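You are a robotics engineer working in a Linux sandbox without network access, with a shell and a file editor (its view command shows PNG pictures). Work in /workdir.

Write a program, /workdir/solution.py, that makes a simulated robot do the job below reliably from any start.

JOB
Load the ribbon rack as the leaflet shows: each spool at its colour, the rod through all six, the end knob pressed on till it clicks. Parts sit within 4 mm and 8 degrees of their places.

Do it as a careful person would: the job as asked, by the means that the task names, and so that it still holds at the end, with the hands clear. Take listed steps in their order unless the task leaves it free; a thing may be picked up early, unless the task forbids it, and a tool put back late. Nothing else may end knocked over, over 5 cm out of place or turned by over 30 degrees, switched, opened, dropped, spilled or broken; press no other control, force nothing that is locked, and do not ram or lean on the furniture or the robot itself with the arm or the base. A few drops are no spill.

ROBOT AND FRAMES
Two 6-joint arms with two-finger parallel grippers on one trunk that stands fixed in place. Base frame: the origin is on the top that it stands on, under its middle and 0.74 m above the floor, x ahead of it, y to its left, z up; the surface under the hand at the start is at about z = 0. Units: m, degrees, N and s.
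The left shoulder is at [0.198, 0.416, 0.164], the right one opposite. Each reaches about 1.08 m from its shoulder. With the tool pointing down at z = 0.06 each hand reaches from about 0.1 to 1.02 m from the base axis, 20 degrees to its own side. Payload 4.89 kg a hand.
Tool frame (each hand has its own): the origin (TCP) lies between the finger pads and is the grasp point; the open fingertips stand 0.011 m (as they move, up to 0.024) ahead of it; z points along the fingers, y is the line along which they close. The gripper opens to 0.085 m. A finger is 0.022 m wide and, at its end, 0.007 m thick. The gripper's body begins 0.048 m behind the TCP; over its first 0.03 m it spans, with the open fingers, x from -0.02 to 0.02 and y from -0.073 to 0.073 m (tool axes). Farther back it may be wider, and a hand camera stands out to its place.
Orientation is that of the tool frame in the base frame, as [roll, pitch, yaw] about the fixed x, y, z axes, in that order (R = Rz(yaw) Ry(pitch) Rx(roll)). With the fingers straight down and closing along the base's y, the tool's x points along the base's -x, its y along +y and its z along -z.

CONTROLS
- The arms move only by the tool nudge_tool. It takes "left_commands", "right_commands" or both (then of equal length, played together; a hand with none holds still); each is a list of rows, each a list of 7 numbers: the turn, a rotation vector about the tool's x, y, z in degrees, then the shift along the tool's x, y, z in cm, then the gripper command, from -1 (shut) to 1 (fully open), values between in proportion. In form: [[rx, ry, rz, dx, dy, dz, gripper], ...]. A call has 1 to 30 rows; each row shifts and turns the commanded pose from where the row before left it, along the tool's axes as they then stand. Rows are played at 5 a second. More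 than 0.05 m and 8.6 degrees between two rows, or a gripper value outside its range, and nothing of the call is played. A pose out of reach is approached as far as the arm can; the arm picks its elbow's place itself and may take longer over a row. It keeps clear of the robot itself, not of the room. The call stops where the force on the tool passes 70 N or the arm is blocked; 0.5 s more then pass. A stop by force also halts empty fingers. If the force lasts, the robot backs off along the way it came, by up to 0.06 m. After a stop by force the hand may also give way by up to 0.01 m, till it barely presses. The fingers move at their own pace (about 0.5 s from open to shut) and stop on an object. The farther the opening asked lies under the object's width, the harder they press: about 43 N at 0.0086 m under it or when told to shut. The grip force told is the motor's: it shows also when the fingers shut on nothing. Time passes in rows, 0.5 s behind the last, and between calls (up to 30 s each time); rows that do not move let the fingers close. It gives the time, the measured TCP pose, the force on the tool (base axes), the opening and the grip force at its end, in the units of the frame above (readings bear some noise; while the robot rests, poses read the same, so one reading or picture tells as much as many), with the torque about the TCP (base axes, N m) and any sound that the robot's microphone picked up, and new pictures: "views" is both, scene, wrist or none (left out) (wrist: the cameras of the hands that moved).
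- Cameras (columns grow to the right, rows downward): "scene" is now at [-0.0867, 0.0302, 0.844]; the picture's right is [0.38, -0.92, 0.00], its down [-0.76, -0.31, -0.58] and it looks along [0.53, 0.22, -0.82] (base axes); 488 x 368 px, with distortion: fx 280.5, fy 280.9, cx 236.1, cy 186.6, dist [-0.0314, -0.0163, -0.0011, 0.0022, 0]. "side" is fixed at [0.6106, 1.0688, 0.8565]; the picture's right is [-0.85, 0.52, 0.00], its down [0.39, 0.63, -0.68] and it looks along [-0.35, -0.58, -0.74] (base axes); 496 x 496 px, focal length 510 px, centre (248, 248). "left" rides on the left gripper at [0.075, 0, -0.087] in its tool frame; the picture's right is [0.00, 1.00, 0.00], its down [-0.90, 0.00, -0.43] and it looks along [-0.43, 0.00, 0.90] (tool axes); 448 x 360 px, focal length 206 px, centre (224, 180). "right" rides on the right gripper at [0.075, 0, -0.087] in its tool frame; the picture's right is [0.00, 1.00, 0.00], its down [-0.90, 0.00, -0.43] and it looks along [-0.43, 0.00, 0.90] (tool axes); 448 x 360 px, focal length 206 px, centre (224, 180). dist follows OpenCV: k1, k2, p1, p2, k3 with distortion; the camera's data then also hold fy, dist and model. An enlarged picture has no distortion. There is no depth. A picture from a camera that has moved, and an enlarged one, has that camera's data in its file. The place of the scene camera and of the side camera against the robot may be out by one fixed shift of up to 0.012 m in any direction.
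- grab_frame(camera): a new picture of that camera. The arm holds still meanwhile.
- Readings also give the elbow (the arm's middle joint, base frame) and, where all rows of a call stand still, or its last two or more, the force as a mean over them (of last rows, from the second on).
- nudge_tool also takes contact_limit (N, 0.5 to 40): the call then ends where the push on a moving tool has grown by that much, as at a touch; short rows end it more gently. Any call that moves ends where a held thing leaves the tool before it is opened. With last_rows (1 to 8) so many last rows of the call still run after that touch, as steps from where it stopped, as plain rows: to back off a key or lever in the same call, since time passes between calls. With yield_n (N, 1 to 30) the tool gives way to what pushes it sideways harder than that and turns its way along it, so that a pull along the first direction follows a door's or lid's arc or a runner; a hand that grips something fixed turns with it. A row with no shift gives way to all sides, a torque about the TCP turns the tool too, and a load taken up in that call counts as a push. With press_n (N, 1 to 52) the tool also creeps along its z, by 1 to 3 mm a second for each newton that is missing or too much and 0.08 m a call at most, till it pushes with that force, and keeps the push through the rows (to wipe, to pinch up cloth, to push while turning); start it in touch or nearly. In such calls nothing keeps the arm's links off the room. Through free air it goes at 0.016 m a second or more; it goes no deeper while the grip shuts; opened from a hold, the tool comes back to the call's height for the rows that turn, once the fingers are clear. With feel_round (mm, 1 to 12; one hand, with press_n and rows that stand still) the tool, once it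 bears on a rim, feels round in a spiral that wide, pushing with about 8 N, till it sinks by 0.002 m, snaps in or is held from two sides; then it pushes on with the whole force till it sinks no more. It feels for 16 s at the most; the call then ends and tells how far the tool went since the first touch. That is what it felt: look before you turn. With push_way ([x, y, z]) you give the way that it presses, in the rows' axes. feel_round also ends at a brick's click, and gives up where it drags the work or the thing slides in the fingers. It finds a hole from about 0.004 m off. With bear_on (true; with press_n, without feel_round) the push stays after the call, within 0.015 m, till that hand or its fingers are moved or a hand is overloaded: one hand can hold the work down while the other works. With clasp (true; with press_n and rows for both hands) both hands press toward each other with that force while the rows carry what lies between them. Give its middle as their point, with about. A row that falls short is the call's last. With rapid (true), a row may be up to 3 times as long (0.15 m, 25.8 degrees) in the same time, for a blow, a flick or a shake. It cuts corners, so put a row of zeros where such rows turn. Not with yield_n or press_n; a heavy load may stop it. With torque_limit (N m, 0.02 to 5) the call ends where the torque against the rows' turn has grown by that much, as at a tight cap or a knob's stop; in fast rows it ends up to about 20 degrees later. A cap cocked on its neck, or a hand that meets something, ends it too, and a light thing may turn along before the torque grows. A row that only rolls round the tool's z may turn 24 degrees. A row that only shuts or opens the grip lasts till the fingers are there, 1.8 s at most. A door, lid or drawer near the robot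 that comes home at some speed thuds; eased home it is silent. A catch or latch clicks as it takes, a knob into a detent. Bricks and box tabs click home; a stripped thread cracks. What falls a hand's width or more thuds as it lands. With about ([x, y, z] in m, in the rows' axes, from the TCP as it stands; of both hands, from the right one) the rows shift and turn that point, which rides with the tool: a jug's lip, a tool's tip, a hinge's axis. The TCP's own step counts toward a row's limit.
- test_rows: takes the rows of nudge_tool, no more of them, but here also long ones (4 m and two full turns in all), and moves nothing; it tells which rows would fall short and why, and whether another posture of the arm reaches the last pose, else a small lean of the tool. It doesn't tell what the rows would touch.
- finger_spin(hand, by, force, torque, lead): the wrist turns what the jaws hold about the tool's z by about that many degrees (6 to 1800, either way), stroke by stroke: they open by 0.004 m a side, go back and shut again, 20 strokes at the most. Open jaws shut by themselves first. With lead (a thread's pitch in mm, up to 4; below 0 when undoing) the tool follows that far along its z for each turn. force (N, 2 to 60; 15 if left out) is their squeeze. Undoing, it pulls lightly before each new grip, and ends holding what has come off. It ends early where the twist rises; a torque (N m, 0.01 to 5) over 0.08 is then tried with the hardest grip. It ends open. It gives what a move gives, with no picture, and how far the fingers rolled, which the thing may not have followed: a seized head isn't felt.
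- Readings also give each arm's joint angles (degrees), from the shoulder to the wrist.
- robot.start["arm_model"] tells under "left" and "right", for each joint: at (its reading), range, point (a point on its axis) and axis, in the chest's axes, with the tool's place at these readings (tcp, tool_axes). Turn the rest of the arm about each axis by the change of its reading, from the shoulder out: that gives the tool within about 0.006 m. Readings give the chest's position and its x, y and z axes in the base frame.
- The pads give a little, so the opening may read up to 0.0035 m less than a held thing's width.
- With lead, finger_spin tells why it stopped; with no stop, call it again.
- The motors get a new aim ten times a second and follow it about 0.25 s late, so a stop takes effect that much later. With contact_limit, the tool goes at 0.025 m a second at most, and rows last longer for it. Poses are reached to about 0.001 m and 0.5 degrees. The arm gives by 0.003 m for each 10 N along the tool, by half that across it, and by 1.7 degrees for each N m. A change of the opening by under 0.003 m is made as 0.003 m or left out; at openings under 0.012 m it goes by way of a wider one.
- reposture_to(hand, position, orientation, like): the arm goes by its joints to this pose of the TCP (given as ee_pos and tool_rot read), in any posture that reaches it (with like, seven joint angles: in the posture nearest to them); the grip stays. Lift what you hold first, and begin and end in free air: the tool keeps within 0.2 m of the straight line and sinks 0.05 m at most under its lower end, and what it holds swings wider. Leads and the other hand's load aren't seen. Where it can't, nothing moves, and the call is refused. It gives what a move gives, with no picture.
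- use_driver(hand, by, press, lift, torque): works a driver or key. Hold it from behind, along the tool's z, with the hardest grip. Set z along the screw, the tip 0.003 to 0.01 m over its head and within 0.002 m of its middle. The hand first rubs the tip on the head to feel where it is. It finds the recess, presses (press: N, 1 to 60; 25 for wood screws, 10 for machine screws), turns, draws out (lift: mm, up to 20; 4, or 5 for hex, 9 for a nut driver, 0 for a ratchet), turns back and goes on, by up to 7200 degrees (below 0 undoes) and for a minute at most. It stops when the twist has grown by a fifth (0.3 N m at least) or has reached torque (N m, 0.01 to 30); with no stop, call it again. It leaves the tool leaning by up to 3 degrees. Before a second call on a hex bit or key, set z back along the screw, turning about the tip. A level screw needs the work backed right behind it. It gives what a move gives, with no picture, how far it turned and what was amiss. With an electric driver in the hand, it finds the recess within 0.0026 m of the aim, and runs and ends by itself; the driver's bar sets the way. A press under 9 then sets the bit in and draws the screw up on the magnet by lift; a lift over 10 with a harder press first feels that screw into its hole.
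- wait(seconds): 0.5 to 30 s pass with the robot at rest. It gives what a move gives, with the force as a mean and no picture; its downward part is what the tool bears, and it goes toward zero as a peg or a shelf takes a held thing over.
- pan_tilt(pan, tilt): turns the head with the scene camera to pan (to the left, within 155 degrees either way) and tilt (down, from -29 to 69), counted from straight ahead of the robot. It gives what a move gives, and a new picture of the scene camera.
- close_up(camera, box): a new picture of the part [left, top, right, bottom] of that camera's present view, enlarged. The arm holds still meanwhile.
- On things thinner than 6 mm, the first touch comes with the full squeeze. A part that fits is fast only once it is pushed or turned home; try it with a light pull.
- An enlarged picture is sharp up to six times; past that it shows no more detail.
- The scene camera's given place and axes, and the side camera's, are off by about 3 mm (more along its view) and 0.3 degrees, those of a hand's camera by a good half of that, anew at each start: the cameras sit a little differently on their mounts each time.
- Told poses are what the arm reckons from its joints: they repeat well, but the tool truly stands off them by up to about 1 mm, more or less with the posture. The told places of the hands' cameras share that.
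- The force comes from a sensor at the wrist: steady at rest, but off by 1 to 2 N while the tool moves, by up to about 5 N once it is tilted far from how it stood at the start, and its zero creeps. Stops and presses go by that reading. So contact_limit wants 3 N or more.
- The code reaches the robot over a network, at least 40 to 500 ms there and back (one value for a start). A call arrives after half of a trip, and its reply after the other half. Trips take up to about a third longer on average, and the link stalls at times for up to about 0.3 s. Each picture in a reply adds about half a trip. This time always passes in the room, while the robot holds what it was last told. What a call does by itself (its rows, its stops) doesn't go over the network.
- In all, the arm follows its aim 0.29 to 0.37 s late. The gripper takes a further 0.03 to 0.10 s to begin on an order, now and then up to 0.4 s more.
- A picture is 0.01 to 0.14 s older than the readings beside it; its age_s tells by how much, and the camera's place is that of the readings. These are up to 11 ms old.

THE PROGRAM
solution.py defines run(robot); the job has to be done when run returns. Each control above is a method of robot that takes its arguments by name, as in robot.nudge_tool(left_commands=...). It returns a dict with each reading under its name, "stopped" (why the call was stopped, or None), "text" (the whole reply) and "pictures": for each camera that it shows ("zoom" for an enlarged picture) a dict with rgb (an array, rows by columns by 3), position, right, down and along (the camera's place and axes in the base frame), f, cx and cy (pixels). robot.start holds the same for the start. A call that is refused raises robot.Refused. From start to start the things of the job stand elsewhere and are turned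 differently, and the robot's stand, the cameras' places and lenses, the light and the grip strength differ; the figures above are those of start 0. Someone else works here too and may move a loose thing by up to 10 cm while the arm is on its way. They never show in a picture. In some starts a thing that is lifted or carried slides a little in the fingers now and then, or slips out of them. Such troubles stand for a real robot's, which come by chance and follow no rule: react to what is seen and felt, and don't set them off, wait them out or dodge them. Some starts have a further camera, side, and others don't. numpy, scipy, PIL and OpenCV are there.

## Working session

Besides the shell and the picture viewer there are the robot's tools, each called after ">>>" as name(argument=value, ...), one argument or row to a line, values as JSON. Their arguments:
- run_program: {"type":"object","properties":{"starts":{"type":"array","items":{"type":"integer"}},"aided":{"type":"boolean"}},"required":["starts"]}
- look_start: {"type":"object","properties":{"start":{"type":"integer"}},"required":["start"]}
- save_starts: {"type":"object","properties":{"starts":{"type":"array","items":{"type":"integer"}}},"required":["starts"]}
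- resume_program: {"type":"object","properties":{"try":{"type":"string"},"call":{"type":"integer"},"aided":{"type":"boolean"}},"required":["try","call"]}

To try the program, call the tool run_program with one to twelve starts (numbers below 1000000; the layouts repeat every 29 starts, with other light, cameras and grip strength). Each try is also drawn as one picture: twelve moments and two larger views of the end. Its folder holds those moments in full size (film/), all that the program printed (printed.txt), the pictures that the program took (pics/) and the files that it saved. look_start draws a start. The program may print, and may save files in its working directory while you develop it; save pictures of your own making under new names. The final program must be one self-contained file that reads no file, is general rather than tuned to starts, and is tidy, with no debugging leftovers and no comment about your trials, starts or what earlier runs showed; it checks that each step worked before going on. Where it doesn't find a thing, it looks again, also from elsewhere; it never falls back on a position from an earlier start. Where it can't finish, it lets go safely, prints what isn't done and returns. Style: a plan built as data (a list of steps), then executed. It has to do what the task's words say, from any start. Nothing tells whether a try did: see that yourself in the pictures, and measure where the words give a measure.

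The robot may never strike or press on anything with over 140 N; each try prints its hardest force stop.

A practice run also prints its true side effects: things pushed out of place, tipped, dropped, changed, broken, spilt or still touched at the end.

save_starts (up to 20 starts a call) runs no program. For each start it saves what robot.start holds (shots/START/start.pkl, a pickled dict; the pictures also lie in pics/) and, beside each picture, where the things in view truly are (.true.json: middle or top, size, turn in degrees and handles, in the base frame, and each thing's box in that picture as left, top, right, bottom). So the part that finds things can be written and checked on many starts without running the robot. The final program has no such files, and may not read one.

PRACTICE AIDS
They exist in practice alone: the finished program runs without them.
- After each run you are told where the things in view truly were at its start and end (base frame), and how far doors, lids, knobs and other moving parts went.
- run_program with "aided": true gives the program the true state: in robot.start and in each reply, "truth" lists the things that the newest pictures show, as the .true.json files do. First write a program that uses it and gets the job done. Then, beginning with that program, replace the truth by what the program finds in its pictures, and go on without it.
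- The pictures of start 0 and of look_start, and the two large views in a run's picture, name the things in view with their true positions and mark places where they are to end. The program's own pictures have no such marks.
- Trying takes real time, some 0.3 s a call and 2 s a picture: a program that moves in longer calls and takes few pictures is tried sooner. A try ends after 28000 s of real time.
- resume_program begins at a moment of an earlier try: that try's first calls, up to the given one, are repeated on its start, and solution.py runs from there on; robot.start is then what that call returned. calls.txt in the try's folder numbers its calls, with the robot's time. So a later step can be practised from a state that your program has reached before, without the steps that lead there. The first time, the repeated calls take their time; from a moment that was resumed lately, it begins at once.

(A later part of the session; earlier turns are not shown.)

View /workdir/v/a.png

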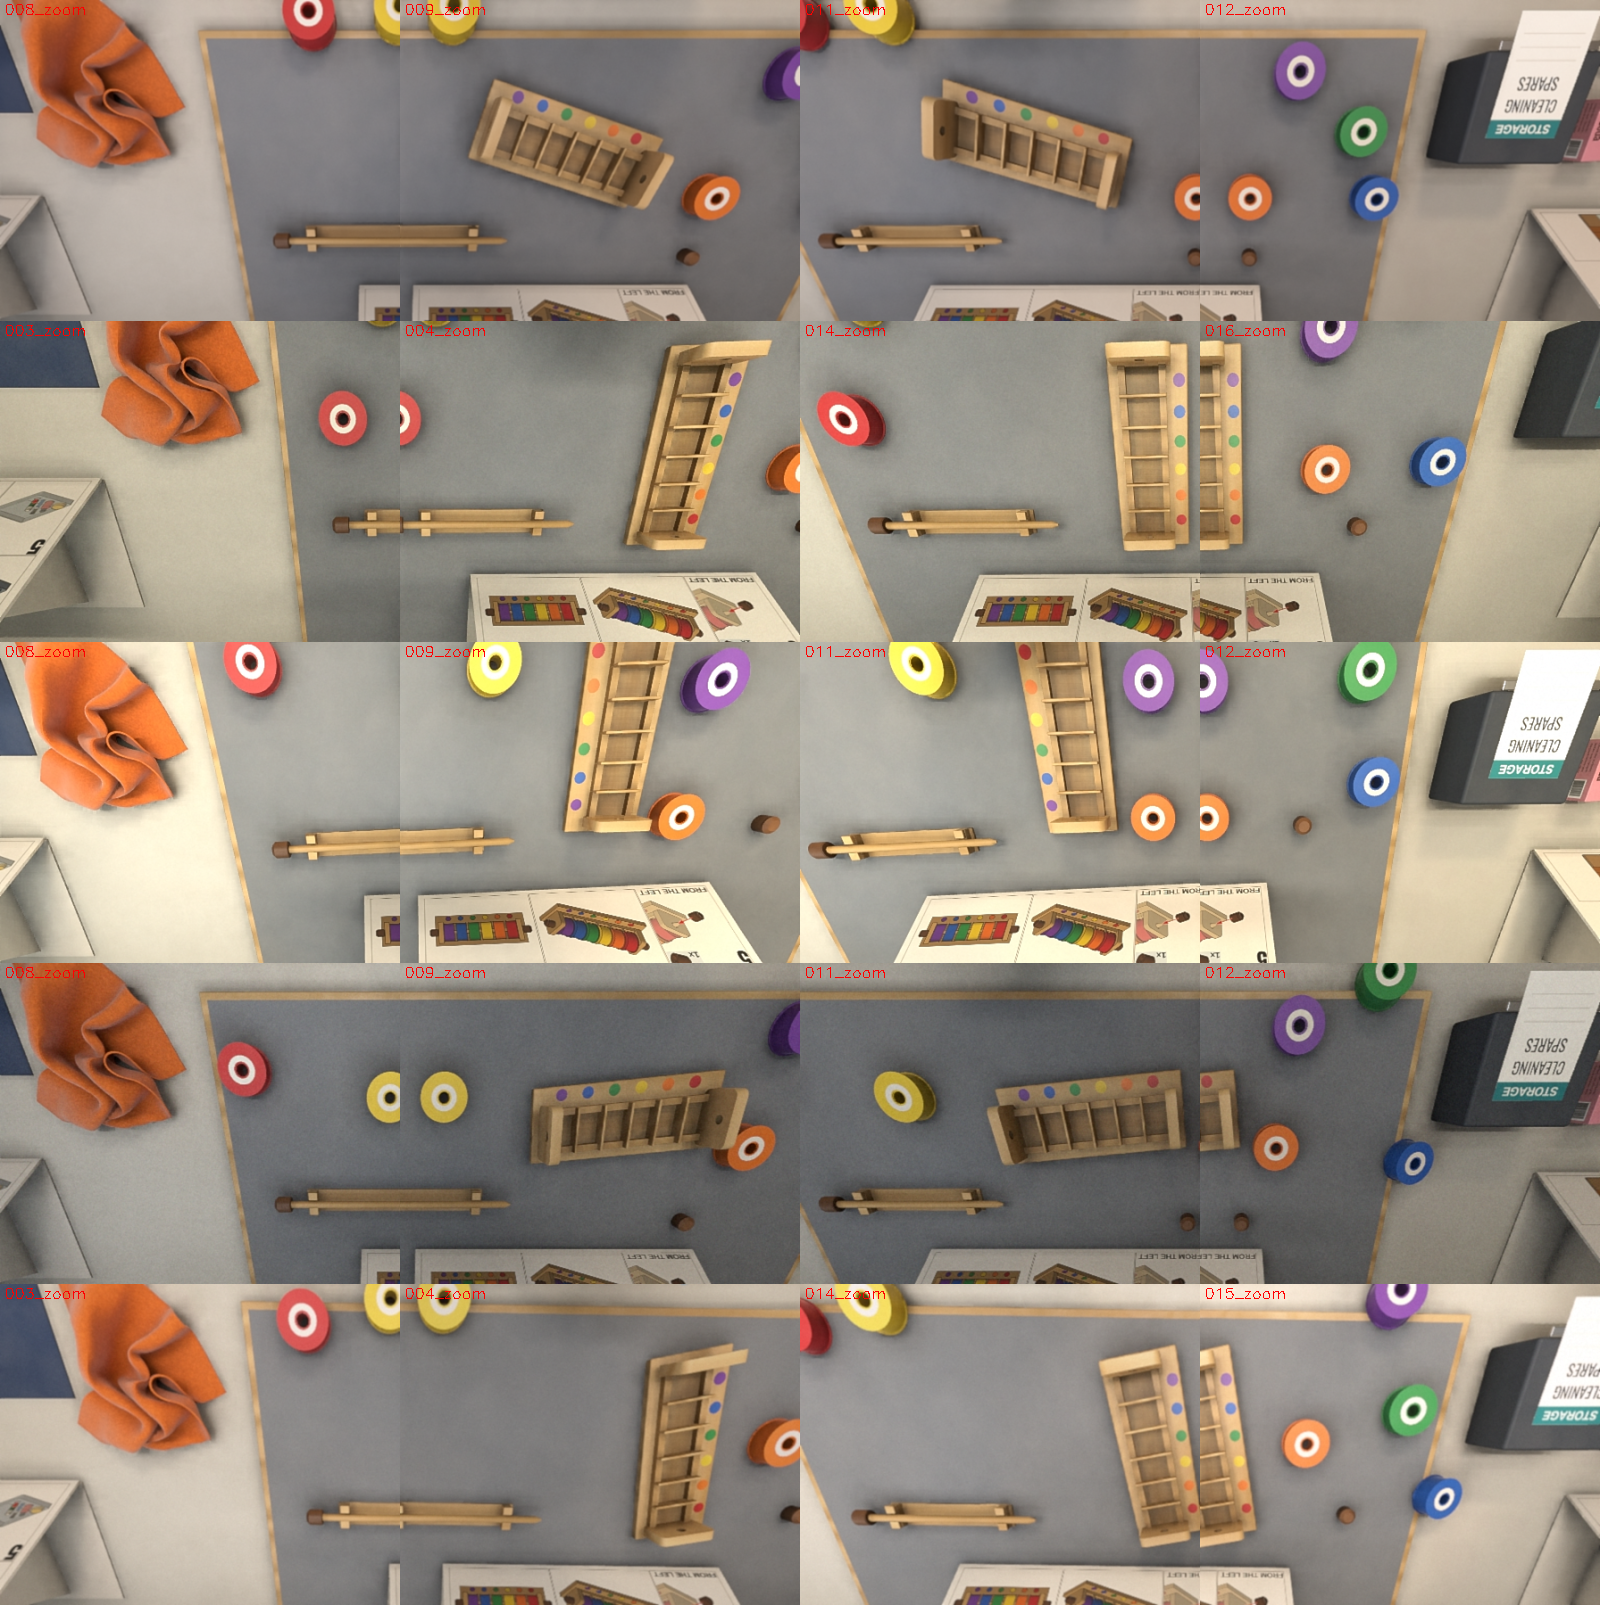

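```bash
cd /workdir && ls -la && cat src/a_base.py
```

```text
total 92
drwxr-xr-x  8 agent agent  4096 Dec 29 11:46 .
drwxr-xr-x 22 root  root   4096 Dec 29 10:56 ..
-rw-r--r--  1 agent agent   753 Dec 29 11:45 exp.py
-rw-r--r--  1 agent agent  2718 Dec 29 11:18 m1.py
-rw-r--r--  1 agent agent   823 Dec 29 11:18 mont.py
drwxr-xr-x  2 agent agent  4096 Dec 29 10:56 pics
drwxr-xr-x 18 agent agent  4096 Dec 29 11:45 runs
drwxr-xr-x 31 agent agent  4096 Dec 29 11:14 shots
-rw-r--r--  1 agent agent 23523 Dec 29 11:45 solution.py
drwxr-xr-x  2 agent agent  4096 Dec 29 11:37 src
drwxr-xr-x  3 agent agent  4096 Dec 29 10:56 start0
-rw-r--r--  1 agent agent   713 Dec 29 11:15 summ.py
-rw-r--r--  1 agent agent   523 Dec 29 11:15 summ2.py
-rw-r--r--  1 agent agent   560 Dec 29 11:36 t1.py
-rw-r--r--  1 agent agent   785 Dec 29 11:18 tri.py
drwxr-xr-x  2 agent agent  4096 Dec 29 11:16 v
-rw-r--r--  1 agent agent  2638 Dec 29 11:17 xlib.py
"""Load the ribbon rack: six spools at their colours, the rod through them, the end knob pressed on.

The hand cameras find every part and measure it again right before it is gripped or fitted.
A model of both arms and of the table decides which hand does a step and how it is held.
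Poses are 4 x 4 matrices in the base frame; lengths are in metres, angles in degrees.
"""
import itertools
import math

import cv2
import numpy as np
from scipy.optimize import least_squares
from scipy.spatial.transform import Rotation

MM = 0.001
UP = np.array([0.0, 0.0, 1.0])
HANDS = ("left", "right")
OTHER = {"left": "right", "right": "left"}
HUES = {"red": 355, "orange": 22, "yellow": 50, "green": 132, "blue": 217, "purple": 275}
COLOURS = tuple(HUES)

# The work board and the leaflet that leans on it.
BOARD_DEPTH, BOARD_WIDTH, BOARD_TOP = 0.52, 0.78, 9 * MM
LEAFLET_WIDTH, LEAFLET_LENGTH, LEAFLET_SLOPE = 0.42, 0.30, 63

# The rack's frame lies on the board under the rod's middle; x runs from red to purple.
SLOT_X = {colour: (i - 2.5) * 32.2 * MM for i, colour in enumerate(COLOURS)}
DOT_Y, DOT_Z, DOT_RADIUS = -42 * MM, 11 * MM, 6.9 * MM
PLATE_INNER, PLATE_OUTER, PLATE_TOP, PLATE_HALF_WIDTH = 95 * MM, 107 * MM, 62 * MM, 33 * MM
HOLE_Z, SEAT_Z, DIVIDER_TOP, RAIL_HALF_WIDTH = 45 * MM, 44 * MM, 30 * MM, 27 * MM

# Round parts have z as their axis. The knob's z points out of its bore, the rod's out of its tip.
SPOOL_RADIUS, SPOOL_HALF, RING_OUTER, RING_INNER = 28 * MM, 13 * MM, 15 * MM, 9 * MM
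KNOB_RADIUS, KNOB_HALF = 11 * MM, 11 * MM
KNOB_PROFILE = np.array([(-11, 7), (-7, 11), (10, 11), (11, 10)]) * MM
ROD_RADIUS, ROD_SHAFT, ROD_LENGTH, ROD_CONE = 4.75 * MM, 227 * MM, 249 * MM, 9 * MM

# The gripper and its camera, in the tool frame.
FULL_OPENING, FINGER_HALF = 85 * MM, 11 * MM
CAMERA_PLACE = np.array([0.075, 0.0, -0.087])


class Trouble(Exception):
    """A step did not work; the message says what was seen or felt."""


# ---------------------------------------------------------------- geometry

def unit(v):
    return v / np.linalg.norm(v, axis=-1, keepdims=True)


def shift(x=0.0, y=0.0, z=0.0):
    pose = np.eye(4)
    pose[:3, 3] = x, y, z
    return pose


def turn(x=0.0, y=0.0, z=0.0):
    """The rotation by a rotation vector given in degrees."""
    pose = np.eye(4)
    pose[:3, :3] = Rotation.from_rotvec([x, y, z], degrees=True).as_matrix()
    return pose


def frame(origin, z, x=None):
    """The pose with this origin and z axis whose x axis lies nearest to x."""
    z = unit(np.asarray(z, float))
    x = np.eye(3)[np.argmin(np.abs(z))] if x is None else np.asarray(x, float)
    x = unit(x - z * (x @ z))
    pose = shift(*origin)
    pose[:3, :3] = np.column_stack([x, np.cross(z, x), z])
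    return pose


def level(x, y, z, yaw):
    return shift(x, y, z) @ turn(z=yaw)


def inverse(pose):
    return np.linalg.inv(pose)


def place(pose):
    return pose[..., :3, 3]


def axis(pose):
    return pose[..., :3, 2]


def yaw_of(pose):
    return math.degrees(math.atan2(pose[1, 0], pose[0, 0]))


def apply(pose, points):
    return np.asarray(points) @ pose[:3, :3].T + pose[:3, 3]


def raised(pose, height):
    return shift(z=height) @ pose


def distance(a, b):
    return float(np.linalg.norm(place(a) - place(b)))


def angle_between(a, b):
    return math.degrees(math.acos(np.clip(unit(a) @ unit(b), -1, 1)))


def rotation_between(a, b):
    """The rotation vector, in degrees and in a's axes, that turns pose a into pose b."""
    return Rotation.from_matrix(a[:3, :3].T @ b[:3, :3]).as_rotvec(degrees=True)


def straight(a, b, step=0.01, swing=5.0):
    """Evenly spaced poses from a (left out) to b."""
    rotation = rotation_between(a, b)
    count = max(1, math.ceil(distance(a, b) / step), math.ceil(np.linalg.norm(rotation) / swing))
    share = np.arange(1, count + 1)[:, None] / count
    poses = np.tile(np.eye(4), (count, 1, 1))
    poses[:, :3, :3] = a[:3, :3] @ Rotation.from_rotvec(share * rotation, degrees=True).as_matrix()
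    poses[:, :3, 3] = place(a) + share * (place(b) - place(a))
    return poses


def circle(radius, z=0.0, count=48):
    angles = np.linspace(0, 2 * np.pi, count, endpoint=False)
    return np.column_stack([radius * np.cos(angles), radius * np.sin(angles), np.full(count, z)])


class Solid:
    """A box, or a cylinder about its own z, given by its pose and its half sizes."""

    def __init__(self, pose, half, is_round=False):
        self.pose, self.half, self.is_round = pose, np.array(half, float), is_round
        self.extent = np.abs(pose[:3, :3]) @ self.half

    def distance(self, points):
        local = np.abs((points - place(self.pose)) @ self.pose[:3, :3])
        if self.is_round:
            over = np.stack([np.hypot(local[..., 0], local[..., 1]) - self.half[0],
                             local[..., 2] - self.half[2]], -1)
        else:
            over = local - self.half
        return np.linalg.norm(np.maximum(over, 0), axis=-1) + np.minimum(over.max(-1), 0)

    def skin(self, step=0.012):
        """Points spread over the surface."""
        spans = [np.linspace(-h, h, math.ceil(2 * h / step) + 1) for h in self.half]
        if self.is_round:
            count = max(6, math.ceil(2 * np.pi * self.half[0] / step))
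            points = np.vstack([circle(self.half[0], z, count) for z in spans[2]])
        else:
            points = np.array(list(itertools.product(*spans)))
            points = points[np.isclose(np.abs(points), self.half).any(1)]
        return apply(self.pose, points)


def block(pose, xs, ys, zs):
    """The box that spans these ranges in the frame of the pose."""
    low, high = np.sort([xs, ys, zs], axis=1).T
    return Solid(pose @ shift(*(low + high) / 2), (high - low) / 2)


def drum(pose, radius, zs):
    """The cylinder about the pose's z that spans this range."""
    return Solid(pose @ shift(z=sum(zs) / 2), (radius, radius, abs(zs[1] - zs[0]) / 2), True)


def solids_of(name, pose):
    """The simple bodies that stand for a part."""
    if name in COLOURS:
        return [drum(pose, SPOOL_RADIUS, (-SPOOL_HALF, SPOOL_HALF))]
    if name == "knob":
        return [drum(pose, KNOB_RADIUS, (-KNOB_HALF, KNOB_HALF))]
    if name == "rod":
        return [drum(pose, ROD_RADIUS, (-ROD_SHAFT, 0)), drum(pose, KNOB_RADIUS, (-ROD_LENGTH, -ROD_SHAFT))]
    if name == "rest":
        posts = [block(pose, (-0.016, 0.016), (s * 0.07, s * 0.085), (0, 0.022)) for s in (-1, 1)]
        return posts + [block(pose, (-0.016, 0.016), (-0.085, 0.085), (0, 0.005))]
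    plates = [block(pose, (s * PLATE_INNER, s * PLATE_OUTER), (-PLATE_HALF_WIDTH, PLATE_HALF_WIDTH),
                    (DOT_Z, PLATE_TOP)) for s in (-1, 1)]
    return plates + [block(pose, (-0.115, 0.115), (-0.051, 0.041), (0, DOT_Z)),
                     block(pose, (-PLATE_INNER, PLATE_INNER), (-RAIL_HALF_WIDTH, RAIL_HALF_WIDTH),
                           (DOT_Z, DIVIDER_TOP))]


def room_around(balls, solids, enough=0.04):
    """For each set of balls (..., count, 4), its least distance from the solids, up to `enough`."""
    flat = balls.reshape(-1, 4)
    room = np.full(len(flat), enough)
    for solid in solids:
        low = np.flatnonzero(flat[:, 2] - flat[:, 3] < solid.pose[2, 3] + solid.extent[2] + enough)
        offset = np.abs(flat[low, :2] - solid.pose[:2, 3]) - solid.extent[:2]
        near = low[offset.max(1) - flat[low, 3] < enough]
        room[near] = np.minimum(room[near], solid.distance(flat[near, :3]) - flat[near, 3])
    return room.reshape(balls.shape[:-1]).min(-1)


def room_between(a, b):
    """The least distance between two sets of balls (..., count, 4)."""
    squares = ((a[..., :3] ** 2).sum(-1)[..., :, None] + (b[..., :3] ** 2).sum(-1)[..., None, :]
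               - 2 * a[..., :3] @ np.swapaxes(b[..., :3], -1, -2))
    return (np.sqrt(np.maximum(squares, 0)) - a[..., :, None, 3] - b[..., None, :, 3]).min((-1, -2))


def as_balls(points, radius=0.0):
    points = np.asarray(points, float)
    return np.concatenate([points, np.full(points.shape[:-1] + (1,), radius)], -1)


def carried(poses, balls):
    """Balls given in a moving frame, at each of its poses."""
    centres = balls[:, :3] @ np.swapaxes(poses[:, :3, :3], 1, 2) + poses[:, None, :3, 3]
    return np.concatenate([centres, np.broadcast_to(balls[:, 3:], centres.shape[:2] + (1,))], -1)
```

```bash
cd /workdir && cat src/b_arm.py src/c_body.py && cat exp.py && cat tri.py mont.py && ls runs
```

```text
# ---------------------------------------------------------------- the arms

def fingertip(opening):
    """How far the fingertips stand ahead of the TCP at this opening."""
    return math.sqrt(0.0575 ** 2 - (opening / 2 - 0.0055) ** 2) - 0.033


def finger_balls(opening):
    """Points on both fingers and their links, in the tool frame."""
    tip, inner = fingertip(opening), opening / 2
    pad = [(inner + out, tip - back) for back, thick in ((0, 7 * MM), (0.009, 8 * MM), (0.018, 0.01), (0.028, 0.013))
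           for out in (0, thick)]
    links = [(inner + out, tip - back) for out, back in ((0, 0.038), (0.015, 0.036), (0.03, 0.042), (0.031, 0.054))]
    knuckle = max(inner + 0.031, 0.064)
    links += [(links[-1][0] + (knuckle - links[-1][0]) * s, links[-1][1] + (-0.1 - links[-1][1]) * s)
              for s in (0.25, 0.5, 0.75, 1)]
    points = [(x, side * y, z) for outline, half in ((pad, FINGER_HALF), (links, 0.015))
              for y, z in outline for x in (-half, 0, half) for side in (-1, 1)]
    return as_balls(points)


PALM_BALLS = np.vstack([
    as_balls([(x, y, -0.05) for x in (-0.018, 0, 0.018) for y in (-0.03, -0.015, 0, 0.015, 0.03)], 3 * MM),
    as_balls(circle(0.031, -0.087, 12), 0.01),
    [(0, 0, -0.115, 0.043), (0.08, 0, -0.098, 0.024), (0.055, 0, -0.11, 0.015), (-0.042, 0, -0.098, 0.028)]])


class Arm:
    """The kinematics and the body of one arm; the left arm is the mirror image of the right one."""

    UPPER, FORE, OFFSET, WRIST, TOOL = 0.425, 0.392, 0.134, 0.1, 0.242
    LOW = np.array([-160, -85, 20, -55, 22, -168])
    HIGH = np.array([160, 100, 159, 262, 158, 168])

    def __init__(self, hand, start):
        self.mirror = np.array([1.0, -1.0 if hand == "left" else 1.0, 1.0])
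        self.base = np.array(start["arm_model"][hand]["point"][0]) + start["chest position"]
        self.column = as_balls([self.base - UP * drop for drop in (-0.01, 0.04, 0.09, 0.14)], 0.072)

    def joints(self, poses):
        """The joint angles that reach the poses; not a number where one is out of reach."""
        x, z = poses[..., :3, 0] * self.mirror, axis(poses) * self.mirror
        wrist = (place(poses) - self.base) * self.mirror - self.TOOL * z
        with np.errstate(invalid="ignore"):
            pan = (np.arctan2(wrist[..., 1], wrist[..., 0])
                   - np.arcsin(self.OFFSET / np.hypot(wrist[..., 0], wrist[..., 1])))
            ahead, aside = self._headings(pan)
            pitch = np.arctan2(-z[..., 2], (z * ahead).sum(-1))
            out = (wrist * ahead).sum(-1) - self.WRIST * np.sin(pitch)
            high = wrist[..., 2] - self.WRIST * np.cos(pitch)
            elbow = np.arccos((out ** 2 + high ** 2 - self.UPPER ** 2 - self.FORE ** 2) / (2 * self.UPPER * self.FORE))
        lift = np.arctan2(out, high) - np.arctan2(self.FORE * np.sin(elbow), self.UPPER + self.FORE * np.cos(elbow))
        back = -self._pointing(ahead, pitch)
        roll = np.arctan2((x * np.cross(z, back)).sum(-1), (x * back).sum(-1))
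        swing = np.arccos(np.clip((z * aside).sum(-1), -1, 1))
        return np.degrees(np.stack([pan, lift, elbow, lift + elbow + np.pi / 2 - pitch, swing, roll], -1))

    def slack(self, joints):
        """How many degrees the joints stay inside their ranges."""
        return np.nan_to_num(np.minimum(joints - self.LOW, self.HIGH - joints).min(-1), nan=-1.0)

    def poses(self, joints):
        _, _, _, link, wrist, z = self._chain(joints)
        roll = np.radians(joints[..., 5:])
        x = (-link * np.cos(roll) - np.cross(z, link) * np.sin(roll)) * self.mirror
        poses = np.tile(np.eye(4), joints.shape[:-1] + (1, 1))
        poses[..., :3, 3] = (wrist + self.TOOL * z) * self.mirror + self.base
        z = z * self.mirror
        poses[..., :3, :3] = np.stack([x, np.cross(z, x), z], -1)
        return poses

    def balls(self, joints):
        """Balls that enclose the upper arm, the forearm and the wrist."""
        aside, elbow, end, link, wrist, z = self._chain(joints)
        bend = end + self.OFFSET * aside

        def along(*rods):
            parts = [as_balls((a + (b - a) * s) * self.mirror + self.base, radius)
                     for a, b, radius, count in rods for s in np.linspace(0, 1, count)]
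            return np.stack(parts, -2)

        return (along((0.06 * aside, 0.155 * aside, 0.064, 3), (0.138 * aside, elbow + 0.138 * aside, 0.058, 9)),
                along((elbow, elbow + 0.15 * aside, 0.062, 3), (elbow, end, 0.048, 9)),
                along((end, bend, 0.047, 4), (bend - 0.015 * link, wrist, 0.047, 3),
                      (wrist - 0.015 * z, wrist + 0.1 * z, 0.046, 4)))

    def _chain(self, joints):
        pan, lift, elbow, bend, swing, _ = np.moveaxis(np.radians(joints), -1, 0)
        ahead, aside = self._headings(pan)
        pitch = lift + elbow + np.pi / 2 - bend
        middle = self.UPPER * self._pointing(ahead, lift)
        end = middle + self.FORE * self._pointing(ahead, lift + elbow)
        link = self._pointing(ahead, pitch)
        z = np.sin(swing)[..., None] * self._pointing(ahead, pitch + np.pi / 2) + np.cos(swing)[..., None] * aside
        return aside, middle, end, link, end + self.OFFSET * aside + self.WRIST * link, z

    @staticmethod
    def _headings(pan):
        cos, sin, zero = np.cos(pan), np.sin(pan), np.zeros_like(pan)
        return np.stack([cos, sin, zero], -1), np.stack([-sin, cos, zero], -1)

    @staticmethod
    def _pointing(ahead, from_upright):
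        return np.sin(from_upright)[..., None] * ahead + np.cos(from_upright)[..., None] * UP


class Body:
    """Both arms as the robot reports them: what they have room for, and their moves."""

    ROW_STEP, ROW_SWING, ROW_JOINT = 0.04, 8.0, 10.0
    TRAVEL_ROOM = 0.012

    def __init__(self, robot):
        self.robot = robot
        self.reading = robot.start
        self.arms = {hand: Arm(hand, robot.start) for hand in HANDS}
        self.aim = {hand: self.pose(hand) for hand in HANDS}
        self.asked = {hand: FULL_OPENING for hand in HANDS}
        self.load = {hand: None for hand in HANDS}
        self.heard_click = False

    # What the robot tells.

    def pose(self, hand):
        pose = shift(*self.reading[hand + "_ee_pos"])
        pose[:3, :3] = Rotation.from_euler("xyz", self.reading[hand + "_tool_rot"], degrees=True).as_matrix()
        return pose

    def opening(self, hand):
        return self.reading[hand + "_grip_width"]

    def force(self, hand):
        return np.array(self.reading[hand + "_ft_force"])

    def call(self, control, **arguments):
        try:
            reply = getattr(self.robot, control)(**arguments)
        except self.robot.Refused as refusal:
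            raise Trouble(f"{control} was refused: {refusal}") from None
        if "left_ee_pos" in reply:
            self.reading = reply
        return reply

    # Room.

    def outline(self, hand, poses, opening=FULL_OPENING):
        """The balls of the whole arm and hand at each pose."""
        links = self.arms[hand].balls(self.arms[hand].joints(poses))
        return np.concatenate([*links, carried(poses, np.vstack([PALM_BALLS, finger_balls(opening)]))], 1)

    def standing(self, hand):
        """The balls of the arm and its load as they stand now."""
        poses = self.aim[hand][None]
        parts = [self.outline(hand, poses, self.opening(hand))[0], self.arms[hand].column]
        if self.load[hand] is not None:
            parts.append(carried(poses, self.load[hand])[0])
        return np.vstack(parts)

    def room(self, hand, poses, solids, opening=FULL_OPENING, load=None, others=None):
        """The least clearance of arm, hand and load at each pose; negative where it cannot be taken.

        `others` are the balls of the other arm; left out, only its fixed column counts.
        """
        arm, poses = self.arms[hand], np.reshape(poses, (-1, 4, 4))
        joints = arm.joints(poses)
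        reached = np.flatnonzero(arm.slack(joints) > 0)
        room = np.full(len(poses), -1.0)
        others = self.arms[OTHER[hand]].column if others is None else others
        tool = np.vstack([PALM_BALLS, finger_balls(opening)] + ([] if load is None else [load]))
        for chunk in np.array_split(reached, math.ceil(len(reached) / 150)) if len(reached) else ():
            upper, fore, wrist = arm.balls(joints[chunk])
            held = carried(poses[chunk], tool)
            end = np.concatenate([wrist, held], 1)
            moving = np.concatenate([upper, fore, end], 1)
            room[chunk] = np.min([room_around(moving, solids), room_between(moving, others),
                                  room_between(end, arm.column), room_between(end, upper),
                                  room_between(held, fore)], 0)
        return room

    def strain(self, hand, poses):
        """A cost that grows as the arm nears a joint's end or has to reach far."""
        arm = self.arms[hand]
        joints = arm.joints(poses)
        cost = np.exp(-arm.slack(joints) / 8) + np.exp((40 - joints[..., 2]) / 25) * 0.5
        return np.nan_to_num(cost, nan=9.0)

    # Routes through free air.

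    def route(self, hand, goal, solids, others=None):
        """Legs of closely spaced poses that lead to the goal with room to spare, or None."""
        arm, start = self.arms[hand], self.aim[hand]

        def room(poses):
            return self.room(hand, poses, solids, self.opening(hand), self.load[hand], others)

        def swing(a, b):
            first, last = arm.joints(a), arm.joints(b)
            count = math.ceil(np.nan_to_num(np.abs(last - first).max()) / 1.5) + 2
            return arm.poses(np.linspace(first, last, count)[1:])

        def glide(a, b):
            poses = swing(a, b)
            poses[:, :3, 3] = np.linspace(place(a), place(b), len(poses) + 1)[1:]
            return poses

        def at_height(pose, z):
            return raised(pose, z - pose[2, 3])

        def ways():
            yield from ([way(start, goal)] for way in (glide, swing))
            tops = max(start[2, 3], goal[2, 3]) + np.array([0, 0.03, 0.07, 0.15, 0.3])
            for top, way in itertools.product(tops, (glide, swing)):
                a, b = at_height(start, top), at_height(goal, top)
                yield [straight(start, a), way(a, b), straight(b, goal)]
            random = np.random.default_rng(0)
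            for spread in np.linspace(8, 45, 150):
                a, b = (raised(pose, random.uniform(0, 0.15)) for pose in (start, goal))
                via = arm.poses((arm.joints(a) + arm.joints(b)) / 2 + random.normal(0, spread, 6))
                if np.isfinite(via).all() and room(via)[0] > self.TRAVEL_ROOM:
                    yield [straight(start, a), swing(a, via), swing(via, b), straight(b, goal)]

        here, there = room([start, goal])
        if there <= 0:
            return None
        needed = min(self.TRAVEL_ROOM, here, there) - MM
        for legs in ways():
            poses = np.concatenate([start[None], *legs])
            smooth = np.abs(np.diff(arm.joints(poses), axis=0)).max() < self.ROW_JOINT
            if smooth and room(poses[::4]).min() > needed and room(poses).min() > needed:
                return legs
        return None

    def follow(self, hand, legs):
        """Play a route, with a short rest at each corner."""
        arm, waypoints = self.arms[hand], []
        last = self.aim[hand]
        for leg in legs:
            if len(leg) == 1 and distance(last, leg[0]) < 0.1 * MM and np.allclose(last, leg[0], atol=1e-3):
                continue
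            for pose, following in zip(leg, leg[1:]):
                if (distance(last, following) > self.ROW_STEP
                        or np.linalg.norm(rotation_between(last, following)) > self.ROW_SWING
                        or np.abs(arm.joints(following) - arm.joints(last)).max() > self.ROW_JOINT):
                    waypoints.append(pose)
                    last = pose
            last = leg[-1]
            waypoints += [last, last]
        if waypoints:
            self.expect_free(hand, self.play({hand: waypoints[:-1]}))

    # Moves.

    def play(self, waypoints, **options):
        """Send each hand through its waypoints, one a row. Returns why the robot stopped, or None."""
        count = max(len(poses) for poses in waypoints.values())
        for first in range(0, count, 30):
            rows = {}
            for hand, poses in waypoints.items():
                rows[hand + "_commands"] = [self._row(hand, poses[min(i, len(poses) - 1)])
                                            for i in range(first, min(count, first + 30))]
            try:
                stopped = self.call("nudge_tool", **rows, **options)["stopped"]
            except Trouble:
                self.aim.update({hand: self.pose(hand) for hand in waypoints})
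                raise
            if stopped:
                self.aim.update({hand: self.pose(hand) for hand in waypoints})
                return stopped
        return None

    def _row(self, hand, pose):
        last, self.aim[hand] = self.aim[hand], pose
        step = last[:3, :3].T @ (place(pose) - place(last))
        return [float(v) for v in (*rotation_between(last, pose), *step * 100, 2 * self.asked[hand] / FULL_OPENING - 1)]

    def expect_free(self, hand, stopped):
        """Raise unless the hand has come to its aim unhindered."""
        if stopped:
            raise Trouble(f"the {hand} hand was stopped on its way: {stopped}")
        pose = self.pose(hand)
        if distance(pose, self.aim[hand]) > 5 * MM or np.linalg.norm(rotation_between(pose, self.aim[hand])) > 2.5:
            self.aim[hand] = pose
            raise Trouble(f"the {hand} hand fell short of its aim")

    def slide(self, hand, goal, step=0.025):
        """A straight move through free air."""
        self.expect_free(hand, self.play({hand: straight(self.aim[hand], goal, step, self.ROW_SWING)}))

    def feel(self, hand, goal, limit, step=5 * MM):
        """A slow straight move that ends at a touch. Returns whether it touched."""
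        return bool(self.play({hand: straight(self.aim[hand], goal, step)}, contact_limit=limit))

    def set_opening(self, hand, opening):
        """Open or shut the fingers and return the opening that they reach."""
        if opening != self.asked[hand]:
            self.asked[hand] = opening
            self.play({hand: [self.aim[hand]]})
        return self.opening(hand)
def down(x,y,z,yaw=0,lean=0): return level(x,y,z,yaw)@turn(y=180+lean)
def run(robot):
    b=Body(robot)
    sol=[block(np.eye(4),(0.32,2),(-2,2),(-1,0.29)),block(np.eye(4),(-2,2),(-2,2),(-1,0.08))]
    b.play({h:straight(b.aim[h],raised(b.aim[h],0.4-b.aim[h][2,3]),0.04) for h in HANDS})
    def go(h,T):
        legs=b.route(h,T,sol,b.standing(OTHER[h]))
        if legs is None: print('no route',h,place(T)); return
        b.follow(h,legs)
    def shoot(h):
        for box in ([0,10,240,203],[208,10,448,203]): robot.close_up(camera=h,box=box)
    go('right',down(0.38,-0.5,0.4)); shoot('right')
    go('left',down(0.38,0.15,0.4)); shoot('left')
    go('left',down(0.38,0.5,0.4)); shoot('left')
    go('right',down(0.38,-0.15,0.4)); shoot('right')
import json,numpy as np,cv2
def cam(run,n):
    import glob
    f=glob.glob(f'runs/{run}*/pics/{n:03d}_*.json')[0]
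    c=json.load(open(f)); c['rgb']=cv2.imread(f[:-5]+'.png')[:,:,::-1]
    for k in('position','right','down','along'): c[k]=np.array(c[k])
    return c
def ray(c,u,v):
    d=c['along']+c['right']*(u-c['cx'])/c['f']+c['down']*(v-c['cy'])/c['f']; return d/np.linalg.norm(d)
def tri(obs):
    A=0;b=0
    for c,u,v in obs:
        d=ray(c,u,v);M=np.eye(3)-np.outer(d,d);A=A+M;b=b+M@c['position']
    return np.linalg.solve(A,b)
def onz(c,u,v,z):
    d=ray(c,u,v);return c['position']+d*(z-c['position'][2])/d[2]
def proj(c,P):
    d=np.asarray(P)-c['position'];return np.stack([c['cx']+c['f']*(d@c['right'])/(d@c['along']),c['cy']+c['f']*(d@c['down'])/(d@c['along'])],-1)
import sys,cv2,numpy as np,glob,os
def mont(fs,out,cols=4,w=448):
    ims=[]
    for f in fs:
        i=cv2.imread(f); i=cv2.resize(i,(w,int(w*360/448)),interpolation=cv2.INTER_CUBIC if i.shape[1]<w else cv2.INTER_AREA)
        ims.append(cv2.putText(i,os.path.basename(f)[:-4],(4,14),0,0.5,(0,0,255),1))
    while len(ims)%cols: ims.append(ims[0]*0)
    cv2.imwrite(out,np.vstack([np.hstack(ims[i:i+cols]) for i in range(0,len(ims),cols)]))
if __name__=='__main__':
    run=sorted(glob.glob('runs/*'+sys.argv[1]+'*'))[-1]
    fs=[f for f in sorted(glob.glob(run+'/pics/*.png')) if not os.path.basename(f).startswith('000')]
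    sel=eval('fs['+sys.argv[2]+']') if len(sys.argv)>2 else fs
    print(run,len(fs))
    mont(sel,'v/a.png',int(sys.argv[3]) if len(sys.argv)>3 else 4,int(sys.argv[4]) if len(sys.argv)>4 else 448)
002_start1
004_start1
005_start24
006_start24
007_start24
008_start0
008_start1
008_start3
009_start0
009_start1
009_start11
009_start18
009_start22
009_start25
009_start3
009_start7
```

```bash
cd /workdir && python3 mont.py 005_start24 "[:12]" 4 448 && cp v/a.png v/b.png && python3 mont.py 009_start0 "[:8]" 4 448 && cat shots/0/pics/000_scene.true.json | head -80; ls runs/009_start0 runs/009_start0/pics; cat runs/009_start0/calls.txt
```

```text
runs/009_start0:
calls.txt
film
film.png
pics
printed.txt
solution.py

runs/009_start0/pics:
000_left.json
000_left.png
000_right.json
000_right.png
000_scene.json
000_scene.png
000_side.json
000_side.png
004_zoom.json
004_zoom.png
005_zoom.json
005_zoom.png
008_zoom.json
008_zoom.png
009_zoom.json
009_zoom.png
011_zoom.json
011_zoom.png
012_zoom.json
012_zoom.png
015_zoom.json
015_zoom.png
016_zoom.json
016_zoom.png
1 1.6 s nudge_tool
2 6.5 s nudge_tool
3 6.9 s close_up
4 7.5 s close_up
5 13.9 s nudge_tool
6 14.3 s close_up
7 14.9 s close_up
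8 18.3 s nudge_tool
9 18.7 s close_up
10 19.3 s close_up
11 22.8 s nudge_tool
12 23.2 s close_up
13 23.9 s close_upTraceback (most recent call last):
  File "/workdir/mont.py", line 12, in <module>
    sel=eval('fs['+sys.argv[2]+']') if len(sys.argv)>2 else fs
        ~~~~^^^^^^^^^^^^^^^^^^^^^^^
  File "<string>", line 1
    fs[[:12]]
        ^
SyntaxError: invalid syntax
```

View /workdir/v/a.png

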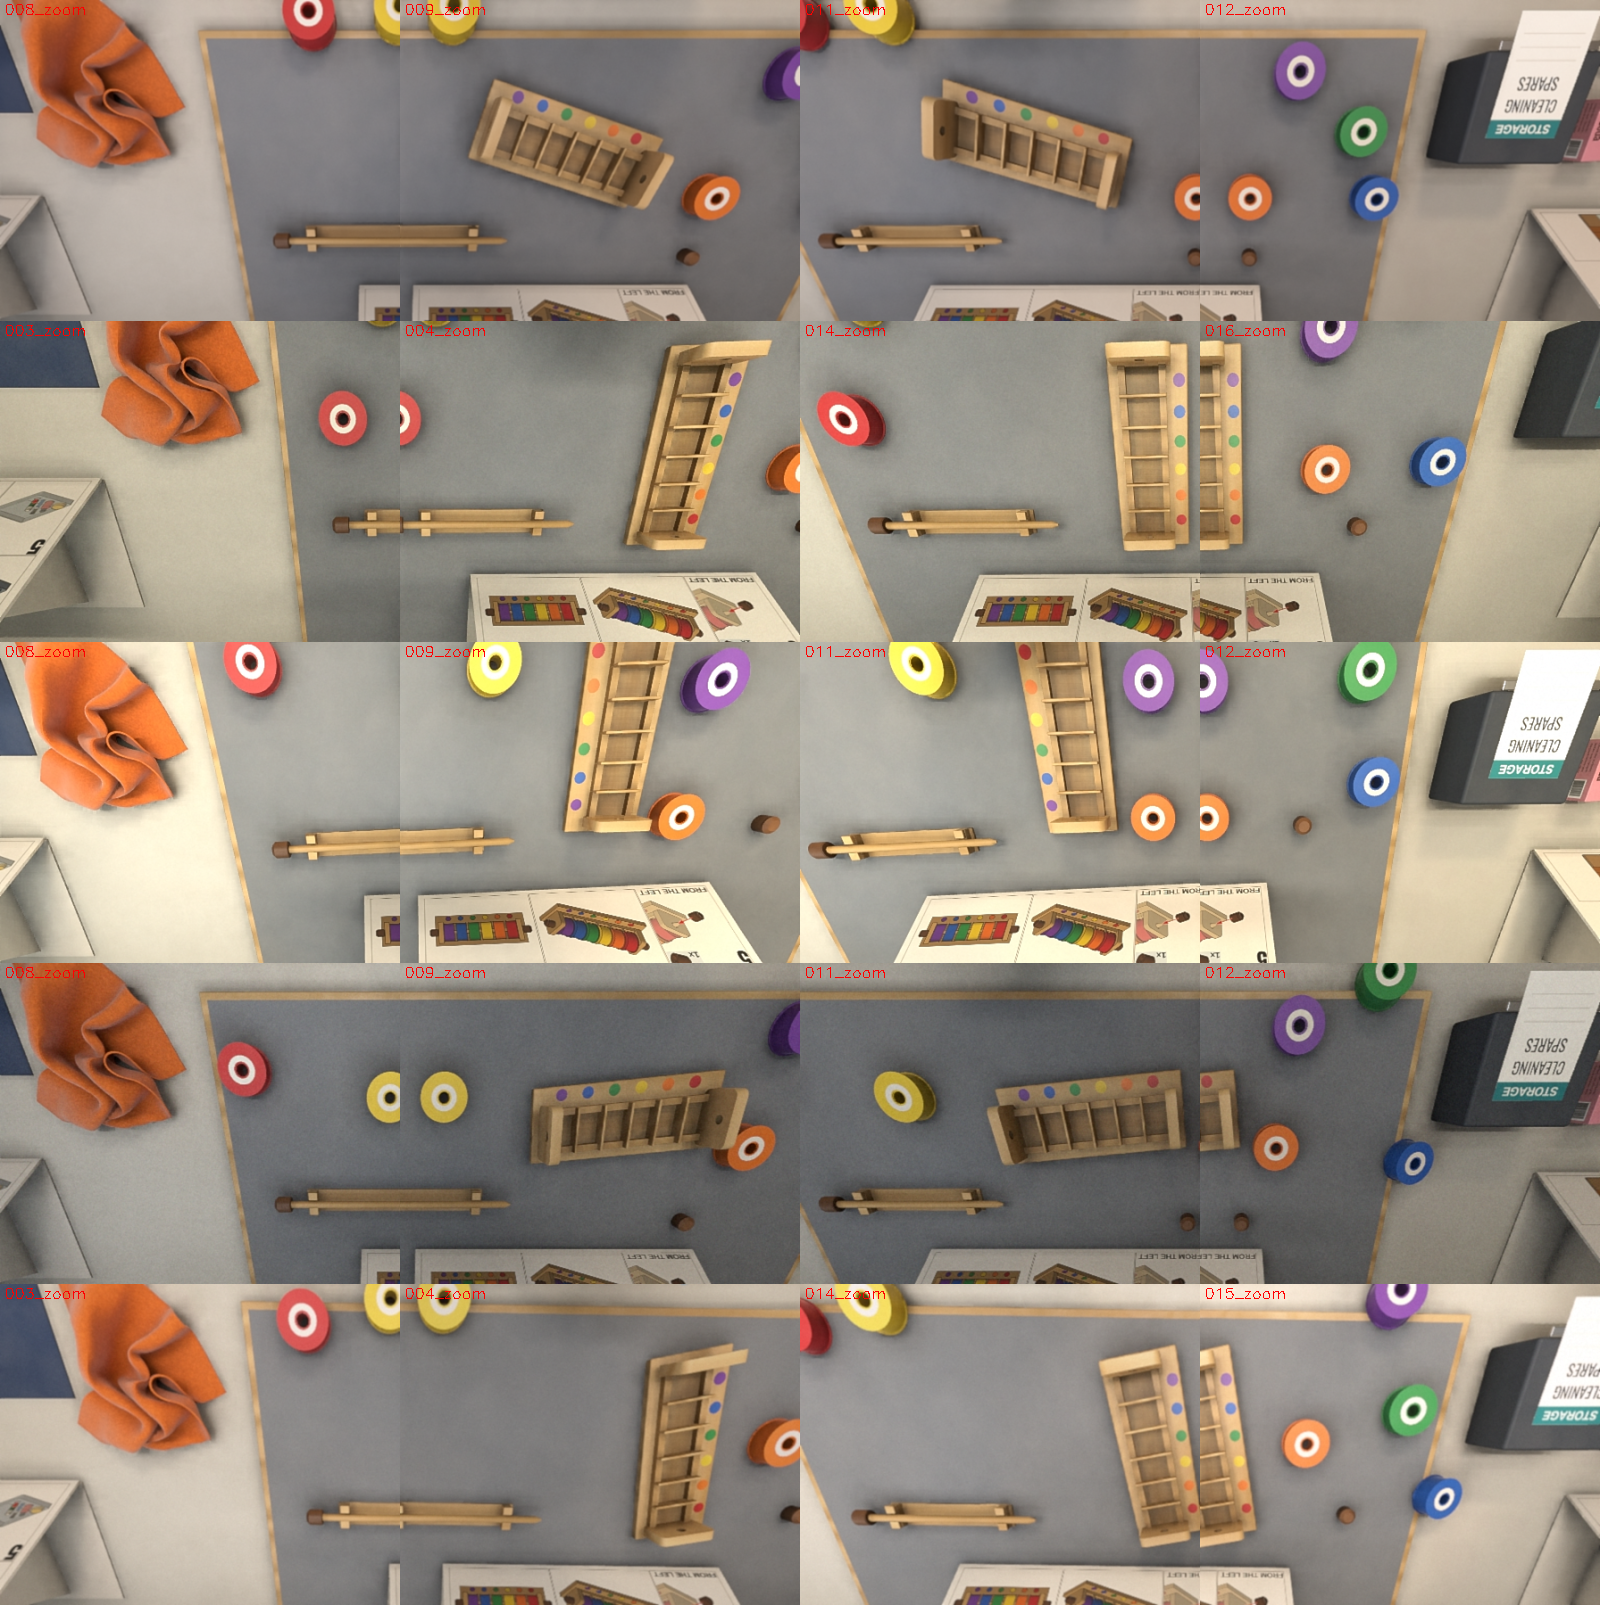

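View /workdir/v/b.png

```text
The path /workdir/v/b.png does not exist. Please provide a valid path.
```

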